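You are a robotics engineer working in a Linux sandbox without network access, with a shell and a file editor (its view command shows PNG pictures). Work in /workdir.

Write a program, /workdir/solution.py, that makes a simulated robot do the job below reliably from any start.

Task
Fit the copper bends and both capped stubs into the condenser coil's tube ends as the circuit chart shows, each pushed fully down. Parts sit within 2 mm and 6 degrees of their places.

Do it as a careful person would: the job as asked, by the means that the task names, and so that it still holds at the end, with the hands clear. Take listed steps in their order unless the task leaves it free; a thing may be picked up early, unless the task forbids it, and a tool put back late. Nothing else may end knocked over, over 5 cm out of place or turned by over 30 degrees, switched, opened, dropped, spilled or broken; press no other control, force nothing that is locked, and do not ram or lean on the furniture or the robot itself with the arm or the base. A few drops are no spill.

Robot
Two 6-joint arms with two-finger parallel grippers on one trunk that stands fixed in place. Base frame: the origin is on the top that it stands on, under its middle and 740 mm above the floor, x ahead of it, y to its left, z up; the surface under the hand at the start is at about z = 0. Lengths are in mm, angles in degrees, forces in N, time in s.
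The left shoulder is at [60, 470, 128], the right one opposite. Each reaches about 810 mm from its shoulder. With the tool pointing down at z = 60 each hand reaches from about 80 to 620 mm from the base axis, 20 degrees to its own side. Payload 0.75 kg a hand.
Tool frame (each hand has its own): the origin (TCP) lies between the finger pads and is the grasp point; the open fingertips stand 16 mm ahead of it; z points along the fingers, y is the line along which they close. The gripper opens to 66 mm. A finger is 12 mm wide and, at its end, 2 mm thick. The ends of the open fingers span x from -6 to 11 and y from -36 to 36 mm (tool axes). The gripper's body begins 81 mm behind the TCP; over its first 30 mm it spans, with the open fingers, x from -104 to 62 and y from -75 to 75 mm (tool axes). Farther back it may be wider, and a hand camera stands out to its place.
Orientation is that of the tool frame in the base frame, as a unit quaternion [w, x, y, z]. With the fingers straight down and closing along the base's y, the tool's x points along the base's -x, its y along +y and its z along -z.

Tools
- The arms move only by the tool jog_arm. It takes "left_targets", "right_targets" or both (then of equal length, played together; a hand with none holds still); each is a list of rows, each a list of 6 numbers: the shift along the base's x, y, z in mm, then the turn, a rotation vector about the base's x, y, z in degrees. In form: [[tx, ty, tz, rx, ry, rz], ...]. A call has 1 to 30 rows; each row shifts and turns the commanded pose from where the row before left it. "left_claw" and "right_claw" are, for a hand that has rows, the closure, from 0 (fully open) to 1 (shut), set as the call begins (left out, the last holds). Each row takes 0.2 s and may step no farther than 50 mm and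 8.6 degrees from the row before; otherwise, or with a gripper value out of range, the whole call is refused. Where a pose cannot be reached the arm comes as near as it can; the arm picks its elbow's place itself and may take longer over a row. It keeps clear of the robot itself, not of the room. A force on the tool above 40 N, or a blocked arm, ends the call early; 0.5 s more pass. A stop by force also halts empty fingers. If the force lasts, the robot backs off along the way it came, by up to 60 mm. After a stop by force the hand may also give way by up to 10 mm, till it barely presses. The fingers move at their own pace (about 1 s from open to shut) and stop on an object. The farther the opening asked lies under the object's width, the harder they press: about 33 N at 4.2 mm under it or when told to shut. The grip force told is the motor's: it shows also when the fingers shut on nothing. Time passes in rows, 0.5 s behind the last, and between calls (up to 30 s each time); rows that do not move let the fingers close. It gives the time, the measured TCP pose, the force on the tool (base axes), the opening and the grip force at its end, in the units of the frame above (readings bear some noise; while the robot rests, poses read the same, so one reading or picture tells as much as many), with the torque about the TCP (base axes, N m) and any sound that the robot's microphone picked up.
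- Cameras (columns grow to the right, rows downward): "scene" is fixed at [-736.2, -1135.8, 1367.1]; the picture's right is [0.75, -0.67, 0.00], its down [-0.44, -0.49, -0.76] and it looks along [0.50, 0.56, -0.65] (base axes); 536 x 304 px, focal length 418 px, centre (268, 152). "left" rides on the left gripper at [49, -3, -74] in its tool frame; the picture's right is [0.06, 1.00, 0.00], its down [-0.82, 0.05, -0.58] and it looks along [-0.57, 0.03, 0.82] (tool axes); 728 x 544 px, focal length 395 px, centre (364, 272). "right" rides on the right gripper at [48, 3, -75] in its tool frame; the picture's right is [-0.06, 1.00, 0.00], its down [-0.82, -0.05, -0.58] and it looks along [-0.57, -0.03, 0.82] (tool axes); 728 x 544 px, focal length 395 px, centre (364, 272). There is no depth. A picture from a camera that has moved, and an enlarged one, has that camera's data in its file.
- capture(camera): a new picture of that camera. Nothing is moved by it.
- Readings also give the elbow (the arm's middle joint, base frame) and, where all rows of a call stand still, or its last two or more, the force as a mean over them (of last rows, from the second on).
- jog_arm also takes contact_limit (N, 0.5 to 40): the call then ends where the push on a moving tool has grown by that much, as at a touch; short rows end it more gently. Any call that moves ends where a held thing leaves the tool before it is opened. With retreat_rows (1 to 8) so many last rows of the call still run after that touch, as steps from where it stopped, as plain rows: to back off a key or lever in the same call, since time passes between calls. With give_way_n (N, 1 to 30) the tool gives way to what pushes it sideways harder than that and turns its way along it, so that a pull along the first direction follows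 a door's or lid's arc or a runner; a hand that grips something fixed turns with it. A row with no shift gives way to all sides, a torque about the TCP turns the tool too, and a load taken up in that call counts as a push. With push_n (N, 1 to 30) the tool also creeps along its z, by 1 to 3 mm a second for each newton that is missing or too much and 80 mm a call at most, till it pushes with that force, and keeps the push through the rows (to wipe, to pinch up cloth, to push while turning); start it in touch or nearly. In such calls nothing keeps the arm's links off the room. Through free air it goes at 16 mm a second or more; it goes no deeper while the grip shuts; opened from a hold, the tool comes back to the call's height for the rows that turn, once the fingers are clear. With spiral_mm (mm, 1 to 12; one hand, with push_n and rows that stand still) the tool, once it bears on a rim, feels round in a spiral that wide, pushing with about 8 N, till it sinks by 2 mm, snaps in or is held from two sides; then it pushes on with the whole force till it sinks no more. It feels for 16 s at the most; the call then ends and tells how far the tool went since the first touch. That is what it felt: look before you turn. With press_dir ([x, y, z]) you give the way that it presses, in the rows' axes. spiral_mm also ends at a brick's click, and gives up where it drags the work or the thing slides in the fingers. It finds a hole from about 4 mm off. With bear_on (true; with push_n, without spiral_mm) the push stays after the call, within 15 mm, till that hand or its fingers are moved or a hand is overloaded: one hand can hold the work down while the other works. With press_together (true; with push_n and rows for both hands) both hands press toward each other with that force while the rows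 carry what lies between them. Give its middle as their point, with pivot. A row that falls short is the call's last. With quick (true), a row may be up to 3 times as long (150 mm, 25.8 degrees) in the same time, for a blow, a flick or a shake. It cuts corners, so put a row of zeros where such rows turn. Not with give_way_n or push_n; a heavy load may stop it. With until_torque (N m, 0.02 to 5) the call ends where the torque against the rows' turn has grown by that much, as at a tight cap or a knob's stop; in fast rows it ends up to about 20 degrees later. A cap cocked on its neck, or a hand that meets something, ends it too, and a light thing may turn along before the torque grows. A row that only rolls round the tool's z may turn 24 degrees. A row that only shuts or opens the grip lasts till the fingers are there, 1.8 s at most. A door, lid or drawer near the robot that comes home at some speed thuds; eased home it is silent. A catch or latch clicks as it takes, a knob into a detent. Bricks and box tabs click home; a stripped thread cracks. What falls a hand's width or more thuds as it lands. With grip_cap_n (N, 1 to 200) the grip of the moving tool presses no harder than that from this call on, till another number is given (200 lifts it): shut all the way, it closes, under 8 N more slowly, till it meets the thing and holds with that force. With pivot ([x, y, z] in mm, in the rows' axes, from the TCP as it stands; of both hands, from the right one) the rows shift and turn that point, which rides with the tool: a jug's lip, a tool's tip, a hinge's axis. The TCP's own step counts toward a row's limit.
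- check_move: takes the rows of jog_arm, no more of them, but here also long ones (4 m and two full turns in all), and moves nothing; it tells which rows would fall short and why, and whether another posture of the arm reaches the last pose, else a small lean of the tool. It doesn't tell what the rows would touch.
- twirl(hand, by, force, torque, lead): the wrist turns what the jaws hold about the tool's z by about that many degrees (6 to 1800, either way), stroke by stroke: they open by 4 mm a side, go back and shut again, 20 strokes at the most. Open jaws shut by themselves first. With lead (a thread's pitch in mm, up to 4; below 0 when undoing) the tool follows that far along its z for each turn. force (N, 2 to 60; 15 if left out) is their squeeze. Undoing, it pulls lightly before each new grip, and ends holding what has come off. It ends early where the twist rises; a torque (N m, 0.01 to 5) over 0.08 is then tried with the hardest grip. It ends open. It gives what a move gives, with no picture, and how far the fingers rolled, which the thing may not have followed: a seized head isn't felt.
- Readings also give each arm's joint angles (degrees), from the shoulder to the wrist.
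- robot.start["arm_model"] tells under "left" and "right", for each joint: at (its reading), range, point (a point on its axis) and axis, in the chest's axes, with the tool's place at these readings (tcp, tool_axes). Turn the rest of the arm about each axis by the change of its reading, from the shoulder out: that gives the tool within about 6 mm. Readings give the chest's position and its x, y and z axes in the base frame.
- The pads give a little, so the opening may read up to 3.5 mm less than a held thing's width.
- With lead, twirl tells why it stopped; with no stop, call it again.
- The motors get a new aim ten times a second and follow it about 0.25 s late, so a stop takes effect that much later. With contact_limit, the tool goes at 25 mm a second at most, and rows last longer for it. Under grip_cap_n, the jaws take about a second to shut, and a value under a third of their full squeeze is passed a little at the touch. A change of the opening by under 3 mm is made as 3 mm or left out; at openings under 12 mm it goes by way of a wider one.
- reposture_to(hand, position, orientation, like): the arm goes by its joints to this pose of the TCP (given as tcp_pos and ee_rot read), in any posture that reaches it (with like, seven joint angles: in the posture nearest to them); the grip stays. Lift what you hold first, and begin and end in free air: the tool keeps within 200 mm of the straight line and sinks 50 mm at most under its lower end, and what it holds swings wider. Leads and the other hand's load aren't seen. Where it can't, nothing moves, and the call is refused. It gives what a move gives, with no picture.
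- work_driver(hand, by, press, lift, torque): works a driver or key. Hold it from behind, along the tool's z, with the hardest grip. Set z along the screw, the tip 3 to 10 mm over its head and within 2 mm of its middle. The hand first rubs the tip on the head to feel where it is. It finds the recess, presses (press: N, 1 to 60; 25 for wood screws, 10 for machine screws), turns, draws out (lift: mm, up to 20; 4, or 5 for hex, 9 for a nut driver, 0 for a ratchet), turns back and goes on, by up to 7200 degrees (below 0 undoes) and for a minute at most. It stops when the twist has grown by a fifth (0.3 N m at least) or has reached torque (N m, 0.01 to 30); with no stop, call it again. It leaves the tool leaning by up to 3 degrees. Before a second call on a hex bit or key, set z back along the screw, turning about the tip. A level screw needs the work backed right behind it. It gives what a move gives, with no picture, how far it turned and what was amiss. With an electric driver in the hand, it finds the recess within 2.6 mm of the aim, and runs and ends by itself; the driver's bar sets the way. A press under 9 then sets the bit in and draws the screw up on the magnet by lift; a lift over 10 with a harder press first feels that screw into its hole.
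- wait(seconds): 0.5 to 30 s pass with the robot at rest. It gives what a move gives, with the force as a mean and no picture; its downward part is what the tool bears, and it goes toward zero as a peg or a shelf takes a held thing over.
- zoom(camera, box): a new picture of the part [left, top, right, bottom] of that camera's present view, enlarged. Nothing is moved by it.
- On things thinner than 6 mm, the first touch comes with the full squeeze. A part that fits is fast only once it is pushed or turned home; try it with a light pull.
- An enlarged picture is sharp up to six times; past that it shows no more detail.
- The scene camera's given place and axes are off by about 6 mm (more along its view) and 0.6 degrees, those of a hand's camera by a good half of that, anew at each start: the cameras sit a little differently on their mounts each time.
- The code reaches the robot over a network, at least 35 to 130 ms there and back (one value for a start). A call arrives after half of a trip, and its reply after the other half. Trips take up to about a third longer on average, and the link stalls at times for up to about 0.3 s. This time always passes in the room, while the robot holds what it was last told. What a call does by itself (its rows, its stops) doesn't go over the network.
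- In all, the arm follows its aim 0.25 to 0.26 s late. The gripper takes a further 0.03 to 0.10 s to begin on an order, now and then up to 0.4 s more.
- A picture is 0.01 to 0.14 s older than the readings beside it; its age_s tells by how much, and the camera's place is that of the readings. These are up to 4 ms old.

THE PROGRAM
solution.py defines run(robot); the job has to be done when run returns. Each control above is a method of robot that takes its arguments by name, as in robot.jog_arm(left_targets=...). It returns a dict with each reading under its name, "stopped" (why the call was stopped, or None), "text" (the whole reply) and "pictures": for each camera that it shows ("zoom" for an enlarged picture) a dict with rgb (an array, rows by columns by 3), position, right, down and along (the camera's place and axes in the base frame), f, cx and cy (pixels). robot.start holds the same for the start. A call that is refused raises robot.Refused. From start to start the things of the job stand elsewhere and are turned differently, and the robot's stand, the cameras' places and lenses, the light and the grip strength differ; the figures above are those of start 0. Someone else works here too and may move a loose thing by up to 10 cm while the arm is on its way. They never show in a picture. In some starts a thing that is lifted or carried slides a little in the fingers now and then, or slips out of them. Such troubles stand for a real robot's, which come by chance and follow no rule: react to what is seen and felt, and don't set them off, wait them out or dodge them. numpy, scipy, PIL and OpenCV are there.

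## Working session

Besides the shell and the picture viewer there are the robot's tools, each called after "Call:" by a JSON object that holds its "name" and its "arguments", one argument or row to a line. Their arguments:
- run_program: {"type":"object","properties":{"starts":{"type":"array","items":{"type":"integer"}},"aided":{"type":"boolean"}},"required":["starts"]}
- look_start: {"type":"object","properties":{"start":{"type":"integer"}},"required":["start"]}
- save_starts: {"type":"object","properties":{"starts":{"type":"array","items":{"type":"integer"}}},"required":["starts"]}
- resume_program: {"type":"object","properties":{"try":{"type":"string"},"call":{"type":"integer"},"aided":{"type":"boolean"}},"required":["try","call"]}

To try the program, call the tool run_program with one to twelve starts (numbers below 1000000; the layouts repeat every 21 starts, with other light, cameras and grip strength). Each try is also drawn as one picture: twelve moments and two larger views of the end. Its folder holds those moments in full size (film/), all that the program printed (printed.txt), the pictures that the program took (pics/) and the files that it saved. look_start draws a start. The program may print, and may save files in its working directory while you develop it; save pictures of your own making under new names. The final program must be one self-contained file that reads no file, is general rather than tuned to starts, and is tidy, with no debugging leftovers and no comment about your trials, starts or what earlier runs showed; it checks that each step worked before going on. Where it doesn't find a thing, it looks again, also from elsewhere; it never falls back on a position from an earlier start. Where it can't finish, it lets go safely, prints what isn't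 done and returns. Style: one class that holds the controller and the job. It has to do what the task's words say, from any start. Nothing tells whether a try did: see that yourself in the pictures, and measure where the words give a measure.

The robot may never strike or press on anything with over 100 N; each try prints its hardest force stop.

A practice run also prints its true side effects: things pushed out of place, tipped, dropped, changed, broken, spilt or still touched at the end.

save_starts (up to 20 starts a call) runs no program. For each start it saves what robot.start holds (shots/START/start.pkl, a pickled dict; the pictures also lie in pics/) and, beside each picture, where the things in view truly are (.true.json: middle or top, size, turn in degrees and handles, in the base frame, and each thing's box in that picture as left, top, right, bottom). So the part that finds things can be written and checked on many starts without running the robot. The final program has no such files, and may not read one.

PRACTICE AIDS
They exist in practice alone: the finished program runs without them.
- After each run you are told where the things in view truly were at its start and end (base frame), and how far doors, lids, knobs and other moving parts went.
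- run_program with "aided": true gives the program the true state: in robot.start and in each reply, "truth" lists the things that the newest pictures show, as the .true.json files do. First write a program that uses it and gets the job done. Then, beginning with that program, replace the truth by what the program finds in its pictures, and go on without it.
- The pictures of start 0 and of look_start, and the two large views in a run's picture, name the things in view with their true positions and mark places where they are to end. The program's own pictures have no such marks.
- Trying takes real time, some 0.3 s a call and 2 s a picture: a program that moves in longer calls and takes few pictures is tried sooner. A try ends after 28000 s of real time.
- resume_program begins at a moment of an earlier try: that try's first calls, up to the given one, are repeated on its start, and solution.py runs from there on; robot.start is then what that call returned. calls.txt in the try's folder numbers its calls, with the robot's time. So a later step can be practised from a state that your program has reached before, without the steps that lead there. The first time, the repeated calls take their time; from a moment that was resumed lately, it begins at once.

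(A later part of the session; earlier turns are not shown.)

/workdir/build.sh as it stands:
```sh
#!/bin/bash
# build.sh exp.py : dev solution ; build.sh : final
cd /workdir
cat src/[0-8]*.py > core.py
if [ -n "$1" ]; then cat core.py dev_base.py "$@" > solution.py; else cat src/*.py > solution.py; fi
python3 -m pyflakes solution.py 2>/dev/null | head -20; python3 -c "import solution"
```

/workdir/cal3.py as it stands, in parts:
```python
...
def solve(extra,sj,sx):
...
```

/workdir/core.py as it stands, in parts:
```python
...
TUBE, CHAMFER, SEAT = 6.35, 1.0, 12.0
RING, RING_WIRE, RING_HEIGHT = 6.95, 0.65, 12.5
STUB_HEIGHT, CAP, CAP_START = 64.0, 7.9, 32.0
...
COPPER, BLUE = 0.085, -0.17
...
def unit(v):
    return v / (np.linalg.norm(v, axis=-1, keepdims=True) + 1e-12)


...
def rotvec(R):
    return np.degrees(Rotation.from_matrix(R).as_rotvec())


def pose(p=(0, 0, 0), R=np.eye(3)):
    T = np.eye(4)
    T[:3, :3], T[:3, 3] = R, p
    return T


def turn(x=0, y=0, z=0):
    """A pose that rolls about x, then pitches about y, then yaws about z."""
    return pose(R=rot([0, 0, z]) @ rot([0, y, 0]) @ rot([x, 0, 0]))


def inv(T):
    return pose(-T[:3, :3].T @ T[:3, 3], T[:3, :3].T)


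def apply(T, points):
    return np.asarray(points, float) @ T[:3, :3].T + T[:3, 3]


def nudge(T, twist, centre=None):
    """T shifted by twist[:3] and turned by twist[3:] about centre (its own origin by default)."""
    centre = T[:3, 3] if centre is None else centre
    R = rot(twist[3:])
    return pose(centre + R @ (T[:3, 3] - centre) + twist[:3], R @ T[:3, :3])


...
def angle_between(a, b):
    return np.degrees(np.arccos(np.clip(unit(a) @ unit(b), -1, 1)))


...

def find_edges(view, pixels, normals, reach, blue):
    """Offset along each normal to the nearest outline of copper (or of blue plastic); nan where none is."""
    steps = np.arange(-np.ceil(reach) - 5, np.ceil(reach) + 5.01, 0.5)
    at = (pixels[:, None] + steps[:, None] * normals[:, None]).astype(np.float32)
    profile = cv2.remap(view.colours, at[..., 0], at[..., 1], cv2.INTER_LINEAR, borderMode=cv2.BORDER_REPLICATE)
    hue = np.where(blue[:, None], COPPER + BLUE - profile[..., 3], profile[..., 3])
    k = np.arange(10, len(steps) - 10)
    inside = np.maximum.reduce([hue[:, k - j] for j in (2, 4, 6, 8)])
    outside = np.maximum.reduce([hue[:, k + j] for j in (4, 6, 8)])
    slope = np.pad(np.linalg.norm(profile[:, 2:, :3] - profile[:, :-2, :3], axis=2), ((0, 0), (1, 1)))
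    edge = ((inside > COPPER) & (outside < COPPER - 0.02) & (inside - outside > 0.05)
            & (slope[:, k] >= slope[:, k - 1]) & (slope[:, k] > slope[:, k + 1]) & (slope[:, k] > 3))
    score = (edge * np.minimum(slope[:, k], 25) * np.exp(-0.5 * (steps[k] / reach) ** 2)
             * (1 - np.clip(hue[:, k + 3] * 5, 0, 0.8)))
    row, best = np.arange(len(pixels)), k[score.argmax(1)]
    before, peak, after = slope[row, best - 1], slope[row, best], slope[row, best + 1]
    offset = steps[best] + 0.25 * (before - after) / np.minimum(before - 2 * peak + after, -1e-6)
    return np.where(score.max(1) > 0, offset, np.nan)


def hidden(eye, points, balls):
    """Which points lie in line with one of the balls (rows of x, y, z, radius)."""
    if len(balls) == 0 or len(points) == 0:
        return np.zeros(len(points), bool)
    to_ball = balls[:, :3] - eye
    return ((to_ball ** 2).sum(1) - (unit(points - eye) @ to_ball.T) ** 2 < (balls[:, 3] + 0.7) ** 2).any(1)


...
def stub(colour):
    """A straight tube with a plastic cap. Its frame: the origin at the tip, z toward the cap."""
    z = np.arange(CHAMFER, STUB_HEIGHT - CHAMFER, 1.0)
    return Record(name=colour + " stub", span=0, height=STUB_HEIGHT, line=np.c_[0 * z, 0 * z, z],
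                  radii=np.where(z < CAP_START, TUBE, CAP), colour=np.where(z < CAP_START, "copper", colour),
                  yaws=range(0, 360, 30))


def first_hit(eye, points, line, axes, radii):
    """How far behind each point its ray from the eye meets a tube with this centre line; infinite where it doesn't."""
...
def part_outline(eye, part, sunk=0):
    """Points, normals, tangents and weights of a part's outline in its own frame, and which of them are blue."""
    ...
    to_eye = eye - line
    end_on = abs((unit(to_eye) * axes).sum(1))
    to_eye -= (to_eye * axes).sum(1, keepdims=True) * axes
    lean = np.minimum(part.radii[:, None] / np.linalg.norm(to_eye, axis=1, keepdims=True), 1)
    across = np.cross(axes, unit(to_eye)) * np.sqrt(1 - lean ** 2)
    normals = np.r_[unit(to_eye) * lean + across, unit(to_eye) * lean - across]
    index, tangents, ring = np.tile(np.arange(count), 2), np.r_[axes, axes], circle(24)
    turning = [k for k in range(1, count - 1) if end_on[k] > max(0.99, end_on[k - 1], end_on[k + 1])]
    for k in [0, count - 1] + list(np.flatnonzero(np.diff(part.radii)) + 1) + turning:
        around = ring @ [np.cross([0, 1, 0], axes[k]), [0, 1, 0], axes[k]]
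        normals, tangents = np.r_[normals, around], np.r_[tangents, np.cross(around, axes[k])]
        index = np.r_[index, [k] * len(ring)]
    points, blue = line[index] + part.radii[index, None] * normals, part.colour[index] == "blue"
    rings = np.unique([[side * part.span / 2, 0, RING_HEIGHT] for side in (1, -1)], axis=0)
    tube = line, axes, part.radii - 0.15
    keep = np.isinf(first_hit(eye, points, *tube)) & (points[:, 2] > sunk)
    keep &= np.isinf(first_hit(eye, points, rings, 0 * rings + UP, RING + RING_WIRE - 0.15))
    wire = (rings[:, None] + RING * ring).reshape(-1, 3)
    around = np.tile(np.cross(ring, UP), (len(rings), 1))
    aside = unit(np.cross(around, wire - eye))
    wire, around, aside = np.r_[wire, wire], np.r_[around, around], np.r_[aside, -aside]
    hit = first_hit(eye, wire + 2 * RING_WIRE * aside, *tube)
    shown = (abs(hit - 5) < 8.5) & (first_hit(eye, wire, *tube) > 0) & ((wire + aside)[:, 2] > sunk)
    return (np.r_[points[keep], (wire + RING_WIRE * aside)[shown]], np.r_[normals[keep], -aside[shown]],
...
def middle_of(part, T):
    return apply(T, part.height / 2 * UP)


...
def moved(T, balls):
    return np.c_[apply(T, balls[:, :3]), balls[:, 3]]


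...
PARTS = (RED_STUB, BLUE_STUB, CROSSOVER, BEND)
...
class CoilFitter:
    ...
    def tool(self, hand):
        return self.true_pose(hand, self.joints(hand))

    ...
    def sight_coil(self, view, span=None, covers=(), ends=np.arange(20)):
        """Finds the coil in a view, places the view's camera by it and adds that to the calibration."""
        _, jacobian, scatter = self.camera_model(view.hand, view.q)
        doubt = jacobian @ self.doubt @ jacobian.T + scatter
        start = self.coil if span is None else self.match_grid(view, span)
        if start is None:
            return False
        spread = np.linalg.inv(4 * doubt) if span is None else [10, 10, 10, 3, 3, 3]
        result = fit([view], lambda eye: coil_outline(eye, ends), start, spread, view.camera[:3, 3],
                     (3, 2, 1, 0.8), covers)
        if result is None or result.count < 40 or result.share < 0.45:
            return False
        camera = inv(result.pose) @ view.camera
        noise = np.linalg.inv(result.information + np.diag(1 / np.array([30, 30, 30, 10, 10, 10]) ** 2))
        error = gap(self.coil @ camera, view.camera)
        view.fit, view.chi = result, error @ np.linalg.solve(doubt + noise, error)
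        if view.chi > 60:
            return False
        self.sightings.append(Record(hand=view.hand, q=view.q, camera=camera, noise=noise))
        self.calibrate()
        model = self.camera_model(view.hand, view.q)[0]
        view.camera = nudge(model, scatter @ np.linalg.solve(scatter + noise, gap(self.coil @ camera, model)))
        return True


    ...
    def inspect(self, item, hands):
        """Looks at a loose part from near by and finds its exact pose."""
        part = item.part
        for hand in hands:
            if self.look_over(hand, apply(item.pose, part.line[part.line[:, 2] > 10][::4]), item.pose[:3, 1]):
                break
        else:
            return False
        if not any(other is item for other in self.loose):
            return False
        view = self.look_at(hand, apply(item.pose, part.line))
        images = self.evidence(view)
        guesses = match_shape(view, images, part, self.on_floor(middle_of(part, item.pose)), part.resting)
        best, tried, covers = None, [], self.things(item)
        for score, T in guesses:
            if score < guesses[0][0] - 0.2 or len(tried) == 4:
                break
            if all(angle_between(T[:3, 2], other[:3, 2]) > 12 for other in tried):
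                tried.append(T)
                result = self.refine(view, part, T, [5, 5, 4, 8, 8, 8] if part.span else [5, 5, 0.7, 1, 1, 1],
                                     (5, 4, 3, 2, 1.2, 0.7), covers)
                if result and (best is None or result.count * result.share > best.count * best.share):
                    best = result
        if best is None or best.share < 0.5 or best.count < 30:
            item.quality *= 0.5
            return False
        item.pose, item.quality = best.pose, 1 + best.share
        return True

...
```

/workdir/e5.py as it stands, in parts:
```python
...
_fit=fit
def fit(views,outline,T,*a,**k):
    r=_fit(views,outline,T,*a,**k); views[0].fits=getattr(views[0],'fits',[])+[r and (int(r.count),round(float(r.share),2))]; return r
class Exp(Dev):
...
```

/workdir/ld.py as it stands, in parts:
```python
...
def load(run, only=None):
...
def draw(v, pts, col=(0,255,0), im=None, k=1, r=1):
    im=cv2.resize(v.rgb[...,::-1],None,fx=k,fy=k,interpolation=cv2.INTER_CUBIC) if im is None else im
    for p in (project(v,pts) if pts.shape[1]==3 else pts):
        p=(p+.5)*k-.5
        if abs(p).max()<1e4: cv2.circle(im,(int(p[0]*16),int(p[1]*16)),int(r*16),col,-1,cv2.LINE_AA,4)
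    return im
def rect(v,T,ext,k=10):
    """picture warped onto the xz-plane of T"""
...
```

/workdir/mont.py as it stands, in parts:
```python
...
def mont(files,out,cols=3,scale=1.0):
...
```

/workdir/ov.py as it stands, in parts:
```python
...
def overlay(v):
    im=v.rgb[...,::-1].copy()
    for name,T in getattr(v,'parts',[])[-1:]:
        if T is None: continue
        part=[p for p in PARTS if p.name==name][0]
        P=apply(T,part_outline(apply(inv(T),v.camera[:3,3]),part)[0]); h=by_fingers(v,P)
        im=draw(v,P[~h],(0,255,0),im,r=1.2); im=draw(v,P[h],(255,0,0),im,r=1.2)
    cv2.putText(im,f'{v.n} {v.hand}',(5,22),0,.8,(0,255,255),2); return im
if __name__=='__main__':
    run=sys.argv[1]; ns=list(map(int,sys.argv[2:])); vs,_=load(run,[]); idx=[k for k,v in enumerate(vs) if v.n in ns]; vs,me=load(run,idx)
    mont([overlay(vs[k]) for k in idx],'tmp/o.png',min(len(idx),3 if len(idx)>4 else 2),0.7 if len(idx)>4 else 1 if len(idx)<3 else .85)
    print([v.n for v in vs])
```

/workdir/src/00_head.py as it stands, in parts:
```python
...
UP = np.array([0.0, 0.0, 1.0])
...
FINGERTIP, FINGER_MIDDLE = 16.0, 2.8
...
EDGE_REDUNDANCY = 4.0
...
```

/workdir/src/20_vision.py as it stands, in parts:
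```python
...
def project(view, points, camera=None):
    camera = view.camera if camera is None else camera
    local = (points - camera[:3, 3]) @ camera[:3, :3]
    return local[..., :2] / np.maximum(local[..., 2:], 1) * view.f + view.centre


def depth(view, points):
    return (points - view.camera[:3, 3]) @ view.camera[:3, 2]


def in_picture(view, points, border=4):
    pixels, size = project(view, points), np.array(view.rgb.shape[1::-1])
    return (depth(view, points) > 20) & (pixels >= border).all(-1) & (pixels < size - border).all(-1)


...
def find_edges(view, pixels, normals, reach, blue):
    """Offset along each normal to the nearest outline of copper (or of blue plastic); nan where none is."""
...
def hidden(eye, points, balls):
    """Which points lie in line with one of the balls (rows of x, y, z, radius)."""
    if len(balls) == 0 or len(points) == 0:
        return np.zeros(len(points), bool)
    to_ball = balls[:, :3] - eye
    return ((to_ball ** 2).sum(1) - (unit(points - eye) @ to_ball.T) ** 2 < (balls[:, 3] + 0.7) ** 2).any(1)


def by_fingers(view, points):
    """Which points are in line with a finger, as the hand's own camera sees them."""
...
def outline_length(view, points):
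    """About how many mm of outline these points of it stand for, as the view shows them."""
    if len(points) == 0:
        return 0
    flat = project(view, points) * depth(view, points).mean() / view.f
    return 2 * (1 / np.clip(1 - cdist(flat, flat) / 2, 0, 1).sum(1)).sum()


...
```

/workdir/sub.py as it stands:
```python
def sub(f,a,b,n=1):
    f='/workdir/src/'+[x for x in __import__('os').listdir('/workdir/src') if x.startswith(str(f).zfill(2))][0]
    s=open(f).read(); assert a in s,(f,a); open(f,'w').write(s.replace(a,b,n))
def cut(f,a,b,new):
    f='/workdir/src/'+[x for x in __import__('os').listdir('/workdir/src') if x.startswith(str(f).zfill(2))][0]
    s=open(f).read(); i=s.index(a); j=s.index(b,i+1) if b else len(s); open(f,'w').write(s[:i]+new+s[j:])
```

```bash
cd /workdir; cat > tmp/ed2.py <<'E'
from sub import *
cut(20,"def fit(",None,'''def fit(view, outline, T, spread, centre, reaches, covers=()):
    """Moves pose T so that the outline lies on the edges in the view. Gives None where too few are found.

    spread: how far T may be off (mm, degrees about centre), or the inverse of its covariance.
    reaches: search distances of the passes, in mm. covers: balls that may hide the outline."""
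    prior = np.diag(1 / np.array(spread, float) ** 2) if np.ndim(spread) == 1 else spread
    start, total, eye, R = T, np.zeros(6), view.camera[:3, 3], view.camera[:3, :3]
    for reach in reaches:
        features = outline(apply(inv(T), eye))
        world = apply(T, features[0])
        keep = in_picture(view, world) & (depth(view, world) < 520)
        keep &= ~by_fingers(view, world) & ~hidden(eye, world, covers)
        if keep.sum() < 12:
            return None
        world, points, normals, tangents, weights, blue = (column[keep] for column in (world, *features))
        pixels, size = project(view, world), view.f / np.median(depth(view, world))
        along = unit(project(view, world + 0.1 * tangents @ T[:3, :3].T) - pixels)
        outward = np.c_[-along[:, 1], along[:, 0]]
        outward *= np.sign(((project(view, world + 0.1 * normals @ T[:3, :3].T) - pixels) * outward).sum(1))[:, None]
        window, grain = max(2.5, reach * size), max(0.5, 0.12 * size)
        offset = find_edges(view, pixels, outward, window, blue)
        found = ~np.isnan(offset)
        if found.sum() < 12:
            return None
        edges = pixels + np.nan_to_num(offset)[:, None] * outward
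        for step in range(5):
            world = apply(T, points)
            local = (world - eye) @ R
            slide = np.c_[outward, -(outward * local[:, :2]).sum(1) / local[:, 2]] * view.f / local[:, 2:] @ R.T
            jacobian = np.c_[slide, np.radians(np.cross(world - centre - total[:3], slide))]
            error = ((edges - project(view, world)) * outward).sum(1)
            scale = max(grain, 0.5 * window * 0.7 ** step)
            weight = found * weights / (scale ** 2 + error ** 2) / EDGE_REDUNDANCY
            information = jacobian.T @ (jacobian * weight[:, None])
            total += np.linalg.solve(information + prior, jacobian.T @ (weight * error) - prior @ total)
            T = nudge(start, total, centre)
    close, main = found & (abs(error) < 2.4 * grain), weights == 1
    return Record(pose=T, information=information, moved=total, length=outline_length(view, world[close]),
                  share=outline_length(view, world[close & main]) / max(1, outline_length(view, world[main])))


''')
import glob,re
for f in glob.glob('src/*.py'):
    s=open(f).read(); s=s.replace('fit([view],','fit(view,').replace('result.count','result.length').replace('best.count','best.length'); open(f,'w').write(s)
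s=open('e5.py').read().replace("def fit(views,outline,T,*a,**k):\n    r=_fit(views,outline,T,*a,**k); views[0].fits=getattr(views[0],'fits',[])+[r and (int(r.count)","def fit(view,outline,T,*a,**k):\n    r=_fit(view,outline,T,*a,**k); view.fits=getattr(view,'fits',[])+[r and (int(r.length)"); open('e5.py','w').write(s)
E
PYTHONPATH=. python3 tmp/ed2.py; ./build.sh e5.py
cat > t15.py <<'E'
from ld import *
import sys,re,ov,time
def holds(run):
    ns=[int(l.split()[0]) for l in open(f'runs/{run}/log.txt') if ' hold ' in l]
    vs,_=load(run,[]); idx=[k for k,v in enumerate(vs) if v.n in ns and hasattr(v,'parts')]; vs,me=load(run,idx); return [vs[k] for k in idx]
def truth(v,mid):
    return [(t['centre'],round(t['yaw']),t['tilt']) for t in v.state.get('truth') or [] if np.linalg.norm(np.array(t['centre'])-mid)<20]
ims=[]
for run in sys.argv[1:]:
  for v in holds(run):
    name,T=v.parts[-1]; part=[p for p in PARTS if p.name==name][0]; tool=v.camera@inv(v.eye)
    R, pinch = np.kron(np.eye(2), tool[:3, :3]), apply(tool, [FINGER_MIDDLE, 0, 8])
    prior = R @ np.diag(1 / np.array([2.5, 0.8, 2.5, 4, 4, 3]) ** 2) @ R.T; out=[]; t=time.time()
    for drop, swing in ((0, 0), (0, 9), (0, -9), (6, 0), (0, 20), (0, -20), (6, 14), (6, -14), (0, 35), (0, -35)):
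        guess = nudge(T, np.r_[-drop * UP, swing * tool[:3, 1]], pinch)
        r = fit(v, lambda eye: part_outline(eye, part), guess, prior, pinch, (3, 2, 1.2, 0.7))
        if r: out.append(r)
    b=max(out,key=lambda r:r.length*r.share)
    print(v.n,name[:5],' '.join(f"{r.length:.0f}/{r.share:.2f}/{rotvec(r.pose[:3,:3]@T[:3,:3].T)@tool[:3,1]:.0f}" for r in out),'| best',middle_of(part,b.pose).round(1),f'{angle_between(b.pose[:3,2],UP):.1f}',truth(v,middle_of(part,T)),f'{time.time()-t:.1f}s')
    v.parts=[(name,b.pose)]; ims.append(ov.overlay(v))
pickle.dump(ims,open('tmp/ims.pkl','wb'))
E
python3 t15.py 010_start7 011_start7
```

```text
50 short 45/0.57/-0 53/0.58/4 44/0.56/-6 33/0.45/3 32/0.33/18 34/0.72/-17 41/0.52/14 35/0.69/-14 32/0.40/33 | best [282.6  99.5 178.9] 3.9 [([279.0, 100.0, 178.0], 30, 4)] 0.2s
77 short 56/0.65/2 60/0.67/2 28/0.47/-12 55/0.63/2 51/0.47/14 23/0.51/-18 33/0.38/12 33/0.58/-15 33/0.35/30 15/0.41/-35 | best [302.   50.3 178.7] 2.1 [([299.0, 51.0, 178.0], 90, 2)] 0.3s
104 short 60/0.69/1 57/0.69/2 31/0.50/-11 58/0.66/1 40/0.35/16 22/0.44/-19 37/0.38/13 34/0.56/-15 31/0.27/32 15/0.42/-35 | best [270.   31.2 182.7] 0.6 [([266.0, 32.0, 182.0], 90, 1)] 0.3s
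111 short 50/0.66/1 55/0.63/4 33/0.58/-11 49/0.63/2 47/0.42/15 17/0.39/-19 37/0.45/13 31/0.61/-15 31/0.29/33 16/0.38/-35 | best [267.4  34.9 183.4] 1.3 [([263.0, 36.0, 183.0], 90, 1)] 0.3s
135 short 56/0.59/1 52/0.57/12 50/0.48/-5 42/0.57/-0 47/0.46/16 35/0.36/-17 45/0.58/12 42/0.65/-15 25/0.31/32 31/0.61/-34 | best [283.6  -8.1 195.6] 1.2 [([278.0, -8.0, 195.0], -151, 2)] 0.3s
143 short 68/0.78/1 67/0.77/3 67/0.78/1 56/0.46/-2 47/0.43/13 34/0.39/-18 45/0.41/12 46/0.67/-16 27/0.38/33 25/0.56/-34 | best [282.4 -11.4 181. ] 0.9 [([279.0, -11.0, 181.0], -151, 2)] 0.3s
150 short 64/0.62/1 61/0.58/5 63/0.65/-5 35/0.42/-1 45/0.60/13 43/0.37/-13 31/0.38/11 42/0.61/-12 23/0.47/31 27/0.22/-34 | best [286.5  -8.6 187.2] 8.4 [([282.0, -9.0, 187.0], -151, 9)] 0.3s
171 short 60/0.74/1 63/0.71/3 53/0.65/-2 48/0.54/0 39/0.40/18 41/0.62/-18 43/0.44/13 43/0.58/-13 33/0.29/34 22/0.50/-33 | best [283.3 -64.  190.4] 4.8 [([279.0, -64.0, 190.0], 150, 5)] 0.2s
195 short 66/0.72/1 68/0.70/3 60/0.67/-1 44/0.59/-1 51/0.56/16 37/0.41/-16 32/0.38/13 40/0.55/-12 24/0.31/31 27/0.44/-33 | best [ 299.2 -131.   189.4] 3.1 [([296.0, -132.0, 189.0], -91, 3)] 0.2s
215 short 59/0.80/1 66/0.82/2 60/0.82/-1 36/0.32/-1 40/0.44/15 39/0.65/-19 34/0.28/12 43/0.60/-15 26/0.25/33 21/0.54/-36 | best [ 264.7 -149.9  188.7] 1.0 [([261.0, -151.0, 189.0], -92, 1)] 0.3s
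223 short 66/0.86/1 70/0.85/4 51/0.67/-6 38/0.39/-0 46/0.52/12 39/0.88/-19 40/0.42/12 45/0.72/-15 29/0.32/33 24/0.59/-34 | best [ 268.9 -152.4  187.6] 1.6 [([265.0, -153.0, 187.0], -90, 1)] 0.2s
251 short 157/1.00/0 158/0.99/1 152/1.00/-0 156/0.97/1 123/0.83/5 141/1.00/-7 157/0.98/1 140/0.98/-3 66/0.39/27 33/0.22/-31 | best [217.7 -83.9  43.2] 91.5 [([213.0, -84.0, 43.0], 133, 91)] 0.3s
270 short 151/0.97/-3 152/0.88/1 151/0.99/-4 153/0.88/-2 132/0.76/6 144/0.97/-8 128/0.75/6 145/0.98/-5 73/0.44/22 81/0.53/-26 | best [216.6 -82.5  39.4] 94.4 [([212.0, -83.0, 39.0], 94, 91)] 0.3s
288 short 177/0.88/-0 177/0.88/0 174/0.94/-1 177/0.88/-0 177/0.88/1 148/0.99/-3 176/0.88/1 171/0.99/-1 70/0.42/21 47/0.31/-39 | best [201.8 -91.7  42.5] 102.1 [([198.0, -92.0, 42.0], 102, 100)] 0.3s
303 short 113/0.89/-0 113/0.89/2 115/0.88/-3 115/0.90/1 108/0.86/7 110/0.91/-11 101/0.82/9 113/0.87/-6 58/0.41/22 51/0.42/-29 | best [202.2 -87.7  40.2] 94.9 [([198.0, -88.0, 40.0], 119, 91)] 0.3s
323 short 116/0.83/-1 114/0.83/2 120/0.84/-4 116/0.83/1 106/0.80/10 113/0.83/-9 105/0.80/9 115/0.84/-4 74/0.57/21 56/0.42/-27 | best [193.7 -75.2  42.5] 97.5 [([189.0, -75.0, 42.0], 141, 91)] 0.3s
326 short 145/0.98/-0 144/0.97/1 143/0.99/-1 143/0.97/-0 128/0.85/4 124/0.88/-10 144/0.98/1 137/0.98/-3 63/0.46/22 34/0.17/-36 | best [  32.4 -115.4   51.1] 85.9 [([28.0, -115.0, 50.0], -60, 84)] 0.3s
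348 short 165/0.87/0 163/0.90/1 165/0.87/0 165/0.87/0 137/0.93/7 136/0.82/-6 149/0.99/2 164/0.87/-0 48/0.28/38 82/0.55/-22 | best [  30.9 -117.1   45.1] 93.0 [([26.0, -117.0, 45.0], -62, 91)] 0.3s
351 short 163/0.81/0 161/0.80/1 162/0.81/-0 53/0.31/-5 163/0.91/1 140/0.85/-5 71/0.31/9 63/0.37/-14 51/0.37/32 112/0.55/-23 | best [  31.6 -115.8   62.3] 1.3 [([27.0, -115.0, 61.0], 88, 2)] 0.4s
373 short 69/0.75/0 69/0.75/1 69/0.75/0 48/0.44/1 49/0.46/17 31/0.61/-20 44/0.43/11 45/0.72/-13 31/0.30/32 23/0.50/-33 | best [ 283.7 -198.3  188.7] 1.5 [([280.0, -199.0, 189.0], 30, 2)] 0.3s
396 cross 81/0.56/0 53/0.46/5 63/0.63/-11 51/0.45/2 40/0.43/17 37/0.43/-16 55/0.48/11 62/0.64/-12 23/0.26/35 15/0.15/-32 | best [285.9 -68.5 189.8] 2.9 [([282.0, -69.0, 189.0], -120, 2)] 0.4s
421 blue  46/0.52/-1 49/0.57/8 32/0.63/-9 39/0.47/-2 44/0.48/18 22/0.43/-16 34/0.40/16 27/0.57/-13 23/0.30/33 6/0.21/-26 | best [265.4 125.1 191.1] 11.3 [([263.0, 125.0, 193.0], 150, 4)] 0.3s
445 red s 59/0.63/-0 43/0.57/8 35/0.72/-9 62/0.68/-0 49/0.58/18 35/0.72/-10 43/0.53/17 25/0.55/-14 27/0.30/34 6/0.18/-26 | best [ 301.3 -227.8  192.9] 2.0 [([298.0, -227.0, 193.0], 0, 2)] 0.3s
144 short 51/0.66/1 53/0.67/2 25/0.49/-12 47/0.56/0 45/0.42/19 29/0.71/-18 39/0.44/15 31/0.67/-17 35/0.36/33 18/0.48/-33 | best [282.7  98.6 186.8] 2.5 [([280.0, 99.0, 187.0], -150, 3)] 0.3s
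154 short 39/0.49/0 43/0.53/1 25/0.47/-11 23/0.35/3 45/0.43/20 25/0.62/-19 33/0.42/17 20/0.42/-15 37/0.40/35 15/0.39/-33 | best [282.8 102.2 179.1] 1.2 [([280.0, 102.0, 179.0], -150, 1)] 0.3s
163 short 41/0.53/-0 39/0.43/4 25/0.49/-14 24/0.37/3 44/0.43/19 25/0.62/-19 37/0.48/16 20/0.23/-14 42/0.43/35 14/0.37/-33 | best [283.2 102.  175.8] 0.7 [([280.0, 102.0, 175.0], -150, 1)] 0.3s
172 short 40/0.49/-1 22/0.32/6 28/0.53/-11 20/0.27/3 45/0.42/22 20/0.53/-20 40/0.51/18 20/0.25/-14 35/0.36/35 16/0.43/-33 | best [279.3  99.9 171.1] 18.7 [([279.0, 103.0, 180.0], -150, 2)] 0.3s
181 short 51/0.68/0 53/0.68/3 39/0.56/-9 50/0.65/1 41/0.40/16 28/0.72/-19 40/0.43/15 28/0.73/-16 40/0.38/32 17/0.40/-33 | best [285.1 101.8 190.6] 2.4 [([282.0, 102.0, 191.0], -150, 3)] 0.3s
190 short 40/0.57/-0 46/0.57/3 33/0.44/-9 31/0.43/1 38/0.36/15 25/0.61/-19 36/0.42/14 24/0.57/-15 32/0.31/34 17/0.41/-33 | best [283.5 101.  189.3] 2.8 [([280.0, 101.0, 189.0], -152, 2)] 0.3s
199 short 39/0.46/2 40/0.46/4 25/0.42/-10 26/0.38/1 33/0.35/23 21/0.55/-19 34/0.45/14 20/0.46/-14 29/0.32/33 15/0.34/-33 | best [282.1 101.8 182.8] 4.4 [([279.0, 102.0, 182.0], -152, 3)] 0.3s
208 short 38/0.41/-0 38/0.40/4 24/0.41/-11 21/0.30/1 28/0.32/23 21/0.56/-20 33/0.43/13 14/0.26/-14 36/0.42/32 17/0.42/-33 | best [281.8 102.9 179.4] 2.3 [([279.0, 103.0, 179.0], -151, 2)] 0.3s
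217 short 40/0.48/1 42/0.51/2 27/0.34/-10 24/0.30/1 26/0.31/19 20/0.53/-19 24/0.26/15 18/0.24/-14 25/0.30/35 15/0.36/-33 | best [283.6 103.2 187.6] 3.4 [([281.0, 103.0, 187.0], -152, 3)] 0.3s
226 short 40/0.47/1 39/0.45/2 26/0.46/-11 28/0.39/1 34/0.37/23 20/0.53/-20 39/0.48/12 18/0.27/-14 34/0.39/34 19/0.45/-33 | best [284.  102.1 179.2] 3.0 [([281.0, 102.0, 179.0], -151, 3)] 0.3s
235 short 39/0.48/1 38/0.44/2 28/0.44/-10 31/0.43/0 25/0.30/24 20/0.53/-20 36/0.42/15 31/0.35/32 19/0.45/-33 | best [282.8 102.7 182.6] 2.7 [([280.0, 103.0, 182.0], -152, 2)] 0.3s
244 short 38/0.49/1 41/0.48/7 31/0.59/-9 27/0.45/1 29/0.34/19 22/0.61/-19 29/0.43/16 21/0.57/-16 33/0.40/32 40/0.78/-33 | best [279.5  99.3 181.7] 35.4 [([279.0, 101.0, 181.0], -151, 3)] 0.3s
253 short 46/0.54/0 48/0.56/4 33/0.54/-8 44/0.55/-0 35/0.39/15 27/0.74/-19 39/0.42/15 26/0.72/-15 39/0.37/33 38/0.76/-33 | best [282.  102.4 175.3] 33.8 [([281.0, 104.0, 175.0], -151, 3)] 0.3s
262 short 43/0.82/0 27/0.76/8 33/0.83/-8 41/0.78/-1 27/0.76/19 36/0.91/-19 25/0.58/15 37/0.92/-14 18/0.30/38 44/0.65/-34 | best [281.6  99.7 186.2] 32.4 [([281.0, 101.0, 186.0], -150, 3)] 0.2s
271 short 25/0.84/-0 27/0.84/10 35/0.71/-7 31/0.83/-2 38/1.00/19 44/0.69/-18 26/0.59/13 37/0.72/-13 14/0.44/34 38/0.69/-30 | best [287.5 110.1 182.6] 4.2 [([285.0, 111.0, 181.0], -149, 13)] 0.2s
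280 short 27/0.88/1 27/0.83/9 29/0.78/-5 27/0.83/1 35/0.90/19 39/0.56/-17 22/0.61/14 35/0.80/-11 34/0.52/-29 | best [292.8 109.6 180.7] 19.0 [([290.0, 111.0, 179.0], -146, 37)] 0.2s
289 short 22/0.85/-0 21/0.83/9 30/0.66/-9 25/0.84/-0 18/0.53/19 35/0.74/-19 24/0.69/13 33/0.72/-15 30/0.60/-34 | best [282.  103.2 177.1] 19.6 [([282.0, 106.0, 180.0], -151, 15)] 0.2s
298 short 38/0.88/-0 31/0.77/9 45/0.79/-9 39/0.86/-2 25/0.85/18 37/0.68/-20 33/0.81/14 40/0.83/-13 39/0.82/-36 | best [281.3  99.7 178.7] 25.4 [([284.0, 103.0, 185.0], -148, 16)] 0.3s
307 short 46/0.82/-0 43/0.74/7 43/0.77/-8 44/0.78/-1 22/0.42/20 38/0.75/-18 31/0.64/14 37/0.70/-12 18/0.50/36 36/0.69/-33 | best [282.4 106.6 178.7] 11.4 [([287.0, 111.0, 183.0], -144, 31)] 0.3s
```

```bash
cd /workdir; cat > t16.py <<'E'
from ld import *
import sys,core
from t15h import holds
def vis(v,part,T):
    eye=v.camera[:3,3]; f=part_outline(apply(inv(T),eye),part); w=apply(T,f[0]); keep=in_picture(v,w)&~by_fingers(v,w)
    im=v.rgb[...,::-1].copy(); im=draw(v,w[~keep],(255,0,0),im,r=1)
    w,pts,nr,tg,wt,bl=(c[keep] for c in (w,*f)); px=project(v,w); size=v.f/np.median(depth(v,w))
    along=unit(project(v,w+0.1*tg@T[:3,:3].T)-px); out=np.c_[-along[:,1],along[:,0]]; out*=np.sign(((project(v,w+0.1*nr@T[:3,:3].T)-px)*out).sum(1))[:,None]
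    off=find_edges(v,px,out,max(2.5,.7*size),bl); ok=abs(off)<2.4*max(.5,.12*size)
    im=draw(v,px[ok],(0,255,0),im,r=1.5); im=draw(v,px[~ok],(0,0,255),im,r=1.5); g=~ok&~np.isnan(off); im=draw(v,(px+np.nan_to_num(off)[:,None]*out)[g],(0,255,255),im,r=1.2)
    cv2.putText(im,f'{v.n}',(205,22),0,.8,(0,255,255),2); return im
if __name__=='__main__':
  ims=[]
  for a in sys.argv[1:]:
    run,ns=a.split(':')
    for v in holds(run):
      if v.n in map(int,ns.split(',')):
        name,T=v.parts[-1]; part=[p for p in PARTS if p.name==name][0]; tool=v.camera@inv(v.eye)
        R, pinch = np.kron(np.eye(2), tool[:3, :3]), apply(tool, [FINGER_MIDDLE, 0, 8])
        prior = R @ np.diag(1 / np.array([2.5, 0.8, 2.5, 4, 4, 3]) ** 2) @ R.T
        r = fit(v, lambda eye: part_outline(eye, part), T, prior, pinch, (3, 2, 1.2, 0.7))
        ims.append(vis(v,part,r.pose)[:,200:540])
  mont(ims,'tmp/o.png',4,1.1)
E
sed -n '1,6p' t15.py > t15h.py; python3 t16.py 011_start7:154,244 010_start7:50,135,215,396,421,445
```

```text
Traceback (most recent call last):
  File "/workdir/t16.py", line 3, in <module>
    from t15h import holds
  File "/workdir/t15h.py", line 6
    def truth(v,mid):
                     ^
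IndentationError: expected an indented block after function definition on line 6
```

View /workdir/tmp/o.png

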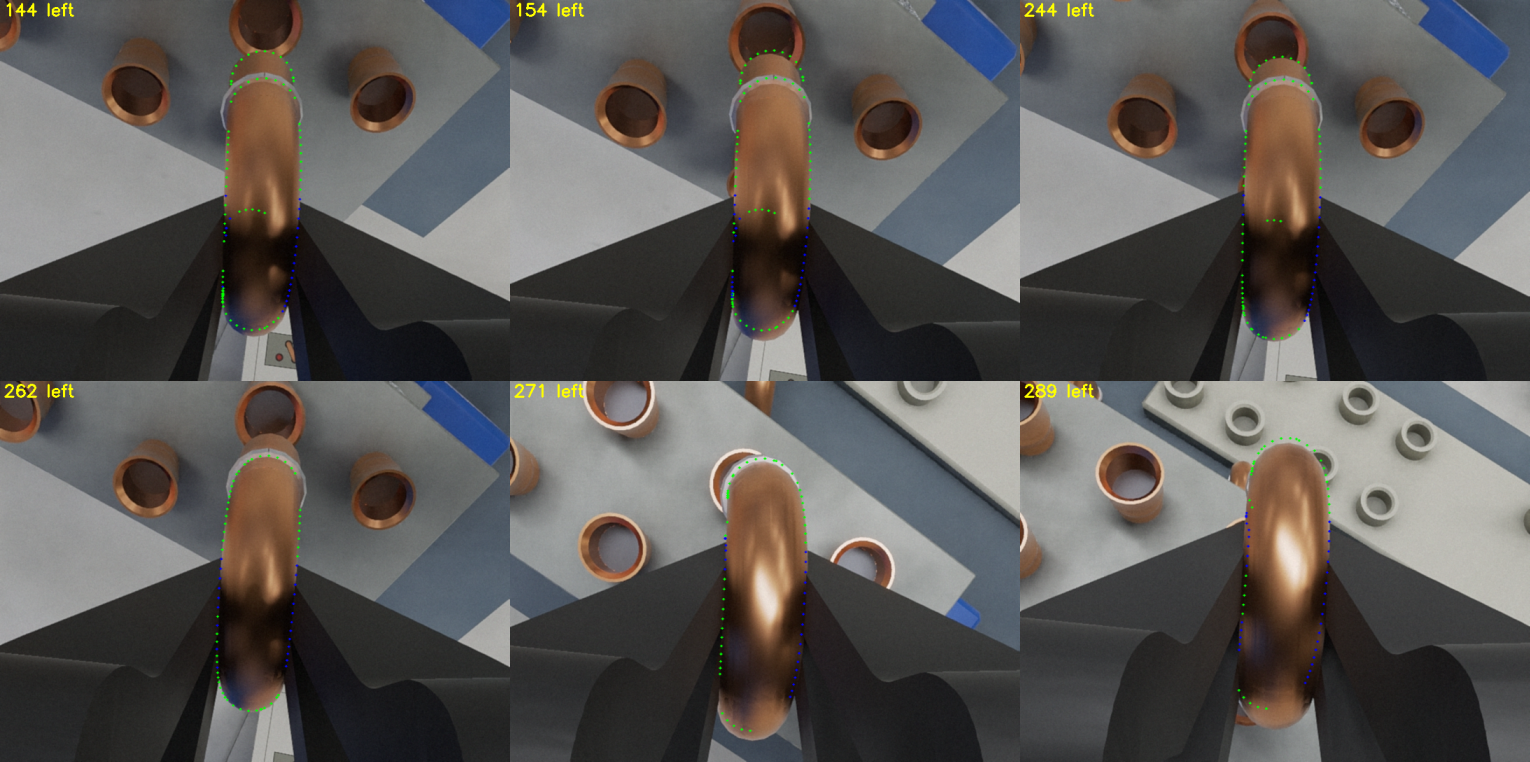

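```bash
cd /workdir; sed -n '1,5p' t15.py > t15h.py; python3 t16.py 011_start7:154,244 010_start7:50,135,215,396,421,445
```

```text
(no output)
```

View /workdir/tmp/o.png

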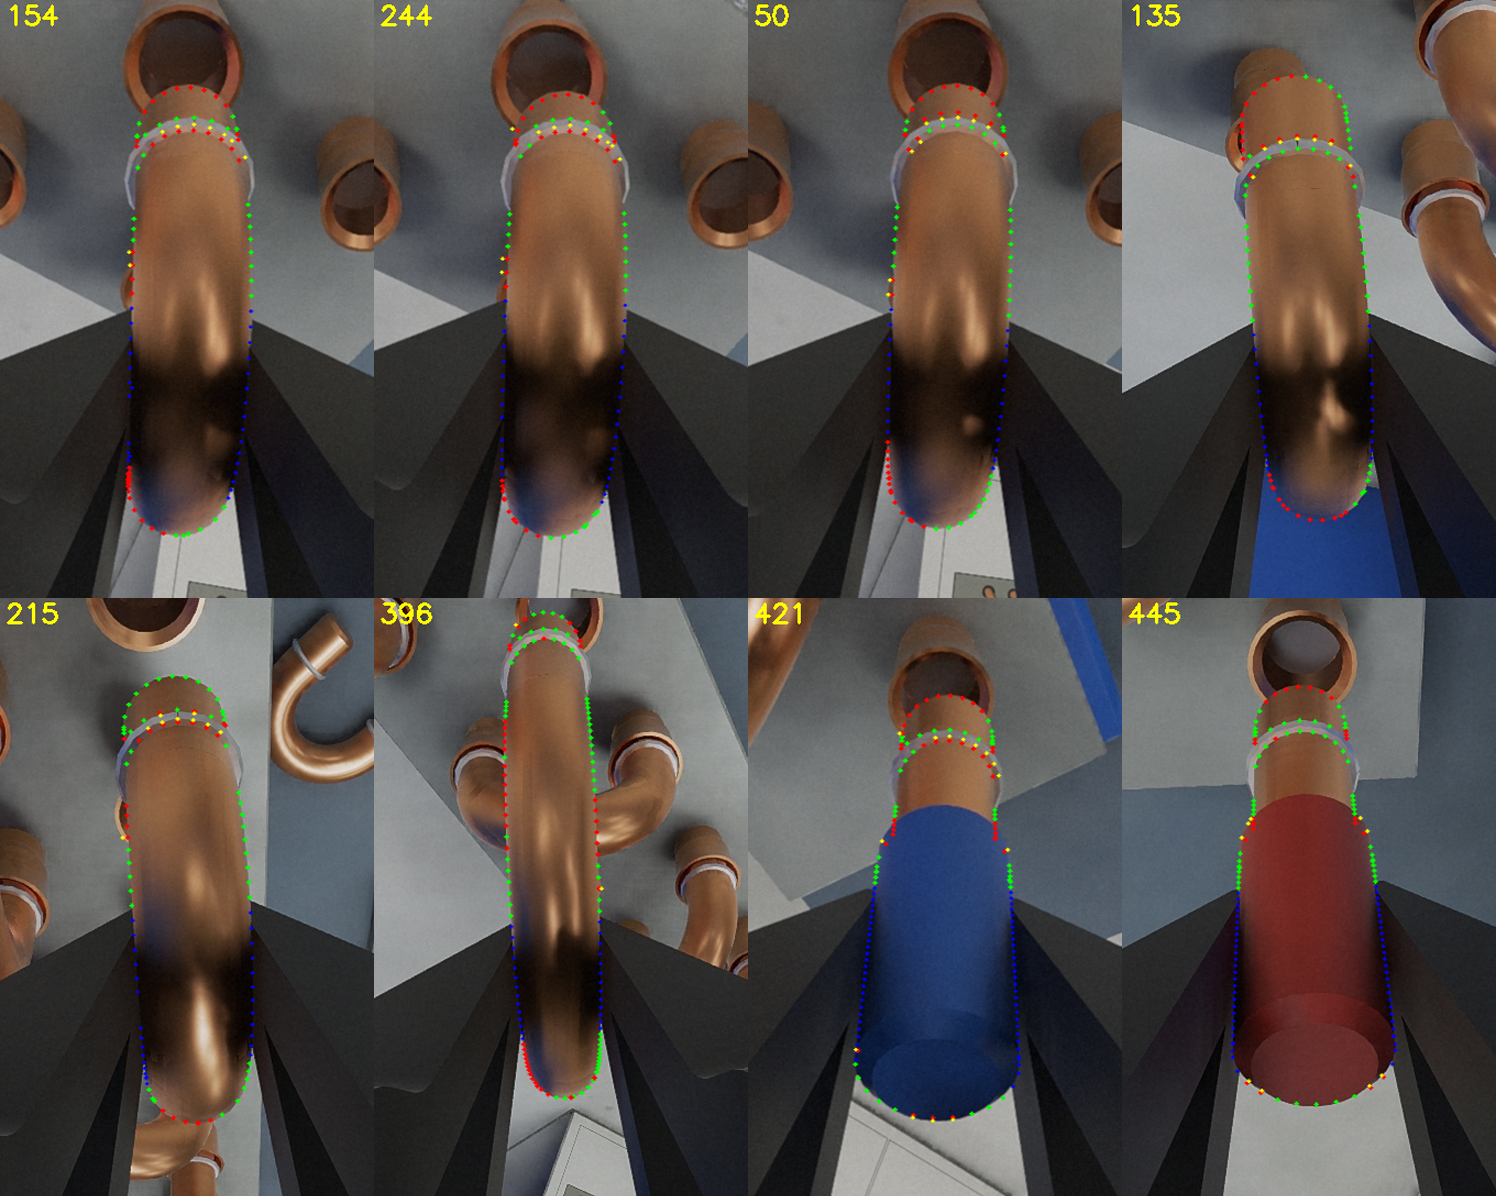

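```bash
cd /workdir; cat > tmp/ed3.py <<'E'
from sub import *
cut(20,"def find_edges","def hidden",'''def find_edges(view, pixels, normals, reach, blue, lenient):
    """Offset along each normal to the nearest outline of copper (or of blue plastic); nan where none is.

    lenient: any other sharp edge will do where there is no such outline."""
    steps = np.arange(-np.ceil(reach) - 5, np.ceil(reach) + 5.01, 0.5)
    at = (pixels[:, None] + steps[:, None] * normals[:, None]).astype(np.float32)
    profile = cv2.remap(view.colours, at[..., 0], at[..., 1], cv2.INTER_LINEAR, borderMode=cv2.BORDER_REPLICATE)
    hue = np.where(blue[:, None], COPPER + BLUE - profile[..., 3], profile[..., 3])
    k = np.arange(10, len(steps) - 10)
    inside = np.maximum.reduce([hue[:, k - j] for j in (2, 4, 6, 8)])
    outside = np.maximum.reduce([hue[:, k + j] for j in (4, 6, 8)])
    slope = np.pad(np.linalg.norm(profile[:, 2:, :3] - profile[:, :-2, :3], axis=2), ((0, 0), (1, 1)))
    fitting = (inside > COPPER) & (outside < COPPER - 0.02) & (inside - outside > 0.05) & (slope[:, k] > 3)
    score = np.maximum(fitting * (1 - np.clip(hue[:, k + 3] * 5, 0, 0.8)), 0.2 * lenient * (slope[:, k] > 6))
    score *= (slope[:, k] >= slope[:, k - 1]) & (slope[:, k] > slope[:, k + 1])
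    score *= np.minimum(slope[:, k], 25) * np.exp(-0.5 * (steps[k] / reach) ** 2)
    row, best = np.arange(len(pixels)), k[score.argmax(1)]
    before, peak, after = slope[row, best - 1], slope[row, best], slope[row, best + 1]
    offset = steps[best] + 0.25 * (before - after) / np.minimum(before - 2 * peak + after, -1e-6)
    return np.where(score.max(1) > 0, offset, np.nan)


''')
sub(20,"covers=()):","covers=(), lenient=True):")
sub(20,"find_edges(view, pixels, outward, window, blue)","find_edges(view, pixels, outward, window, blue, lenient and reach < 1.5)")
sub(40,"(3, 2, 1, 0.8), covers)","(3, 2, 1, 0.8), covers, lenient=False)")
sub(0,"RING, RING_WIRE, RING_HEIGHT = 6.95, 0.65, 12.5","RING, RING_WIRE, RING_HEIGHT = 6.9, 0.5, 12.5")
E
PYTHONPATH=. python3 tmp/ed3.py; ./build.sh e5.py; sed -i 's/size),bl); ok/size),bl,True); ok/' t16.py
cat > t17.py <<'E'
from ld import *
import core
vs,_=load('010_start7',[]); print([(v.n,v.parts[-1][0][:4]) for v in vs if hasattr(v,'parts') and 'stub' in v.parts[-1][0]])
idx=[k for k,v in enumerate(vs) if hasattr(v,'parts') and 'stub' in v.parts[-1][0]]; vs,me=load('010_start7',idx); ims=[]
for k in idx:
    v=vs[k]; T=v.parts[-1][1]; e=apply(inv(T),v.camera[:3,3]); T=T@turn(z=np.degrees(np.arctan2(e[1],e[0]))+90)
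    ims.append(rect(v,T,(-14,14,-8,74),9)); print(v.n,round(np.degrees(np.arctan2(e[2]-32,np.hypot(*e[:2])))),np.linalg.norm(e).round())
mont(ims,'tmp/o.png',8,1)
E
python3 t17.py
```

```text
[(411, 'blue'), (414, 'blue'), (421, 'blue'), (429, 'blue'), (434, 'red '), (437, 'red '), (445, 'red '), (456, 'red ')]
411 69 240.0
414 63 176.0
421 52 132.0
429 58 166.0
434 70 247.0
437 61 179.0
445 53 137.0
456 58 170.0
```

View /workdir/tmp/o.png

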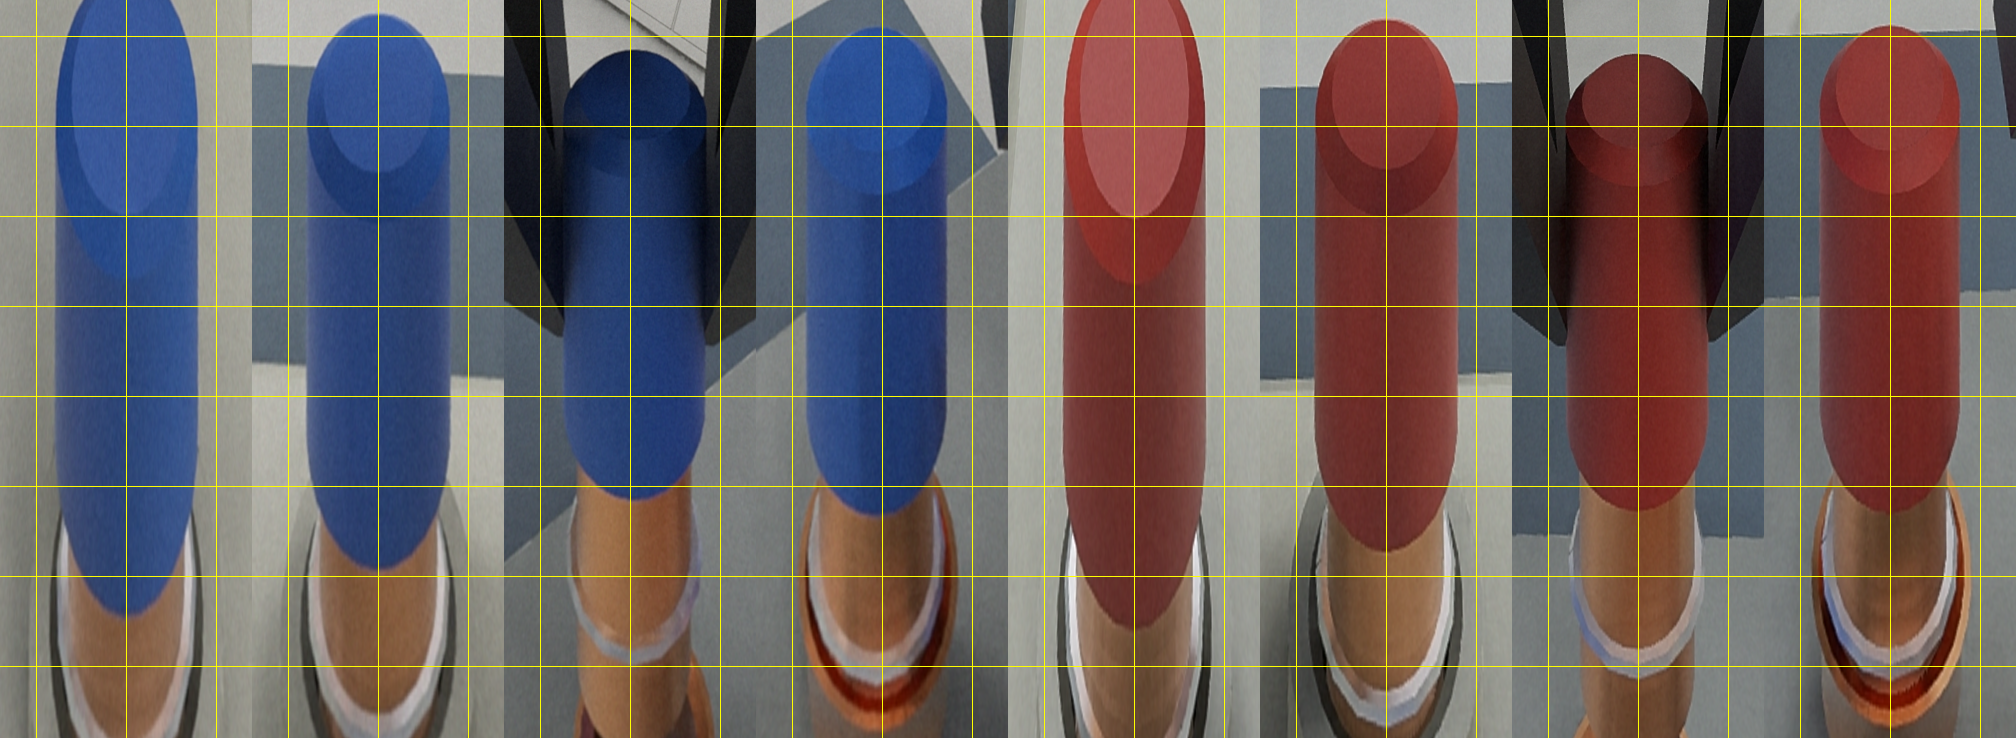

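```bash
cd /workdir; cat > tmp/ed4.py <<'E'
from sub import *
sub(25,"    for k in [0, count - 1] + list(np.flatnonzero(np.diff(part.radii)) + 1) + turning:","    cap_rim = list(np.flatnonzero(np.diff(part.radii)) + 1)\n    for k in [0, count - 1] + cap_rim + turning:")
sub(25,"    keep = np.isinf(first_hit(eye, points, *tube)) & (points[:, 2] > sunk)","    keep = (first_hit(eye, points, *tube) > np.where(np.isin(index, cap_rim), 1.5, 200)) & (points[:, 2] > sunk)")
E
PYTHONPATH=. python3 tmp/ed4.py; ./build.sh e5.py
cat > t18.py <<'E'
from ld import *
import core
vs,_=load('010_start7',[]); idx=[k for k,v in enumerate(vs) if hasattr(v,'parts')]; vs,me=load('010_start7',idx); V=[vs[k] for k in idx]
def score(V):
    out=[]
    for v in V:
        name,T=v.parts[-1]; part=core.stub(name.split()[0]) if 'stub' in name else [p for p in PARTS if p.name==name][0]
        r=core.fit(v,lambda e:core.part_outline(e,part,0),T,[3,3,3,3,3,3],middle_of(part,T),(2,1.2,.7,.5))
        out.append((np.trace(r.information[:3,:3]),r.length,r.moved[2]) if r else (0,0,0))
    return np.array(out)
S=[v for v in V if 'stub' in v.parts[-1][0]]
for cs in (29,30,31,32):
    for cap in (7.8,7.9,8.0):
        core.CAP_START,core.CAP=cs,cap; o=score(S); print(cs,cap,o[:,:2].sum(0).round(),o[:,2].round(1))
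B=[v for v in V if 'stub' not in v.parts[-1][0] and np.linalg.norm(v.camera[:3,3]-v.parts[-1][1][:3,3])<150]
print(len(B))
for R,w,h in [(6.9,.5,12.5),(6.8,.5,12.5),(7,.5,12.5),(6.9,.4,12.5),(6.9,.6,12.5),(6.9,.5,12.2),(6.9,.5,12.8),(6.9,.5,13.1)]:
    core.RING,core.RING_WIRE,core.RING_HEIGHT=R,w,h; print(R,w,h,score(B)[:,:2].sum(0).round())
E
python3 t18.py
```

```text
29 7.8 [12453.   676.] [ 1.5  1.4  0.5 -0.   1.   1.2 -0.   0.2]
29 7.9 [12334.   683.] [-0.3  0.1 -0.1 -1.2 -1.2 -0.1 -0.8 -1. ]
29 8.0 [12059.   697.] [-2.4 -1.2 -0.9 -2.4 -3.  -1.5 -1.6 -2.2]
30 7.8 [12268.   689.] [1.5 1.3 0.6 0.  1.  1.3 0.2 0.3]
30 7.9 [12439.   693.] [-0.5  0.1 -0.1 -1.1 -1.2 -0.1 -0.5 -0.9]
30 8.0 [12053.   683.] [-2.4 -1.2 -0.8 -2.3 -3.3 -1.5 -1.2 -2.1]
31 7.8 [11972.   683.] [1.4 1.3 0.7 0.1 1.  1.3 0.2 0.3]
31 7.9 [11855.   678.] [-0.6  0.   0.1 -1.2 -1.2 -0.1 -0.5 -1. ]
31 8.0 [11560.   675.] [-2.5 -1.2 -0.3 -2.3 -3.3 -1.4 -1.2 -2.1]
32 7.8 [11592.   655.] [1.5 1.3 0.8 0.1 1.  1.3 0.1 0.3]
32 7.9 [11459.   642.] [-0.4  0.1  0.2 -1.1 -1.2 -0.1 -0.5 -0.9]
32 8.0 [11344.   653.] [-2.5 -1.2 -0.3 -2.2 -3.3 -1.4 -1.2 -2.2]
27
6.9 0.5 12.5 [38516.  3601.]
6.8 0.5 12.5 [38755.  3607.]
7 0.5 12.5 [37881.  3592.]
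6.9 0.4 12.5 [39551.  3599.]
6.9 0.6 12.5 [38237.  3646.]
6.9 0.5 12.2 [38228.  3596.]
6.9 0.5 12.8 [37423.  3603.]
6.9 0.5 13.1 [35680.  3567.]
```

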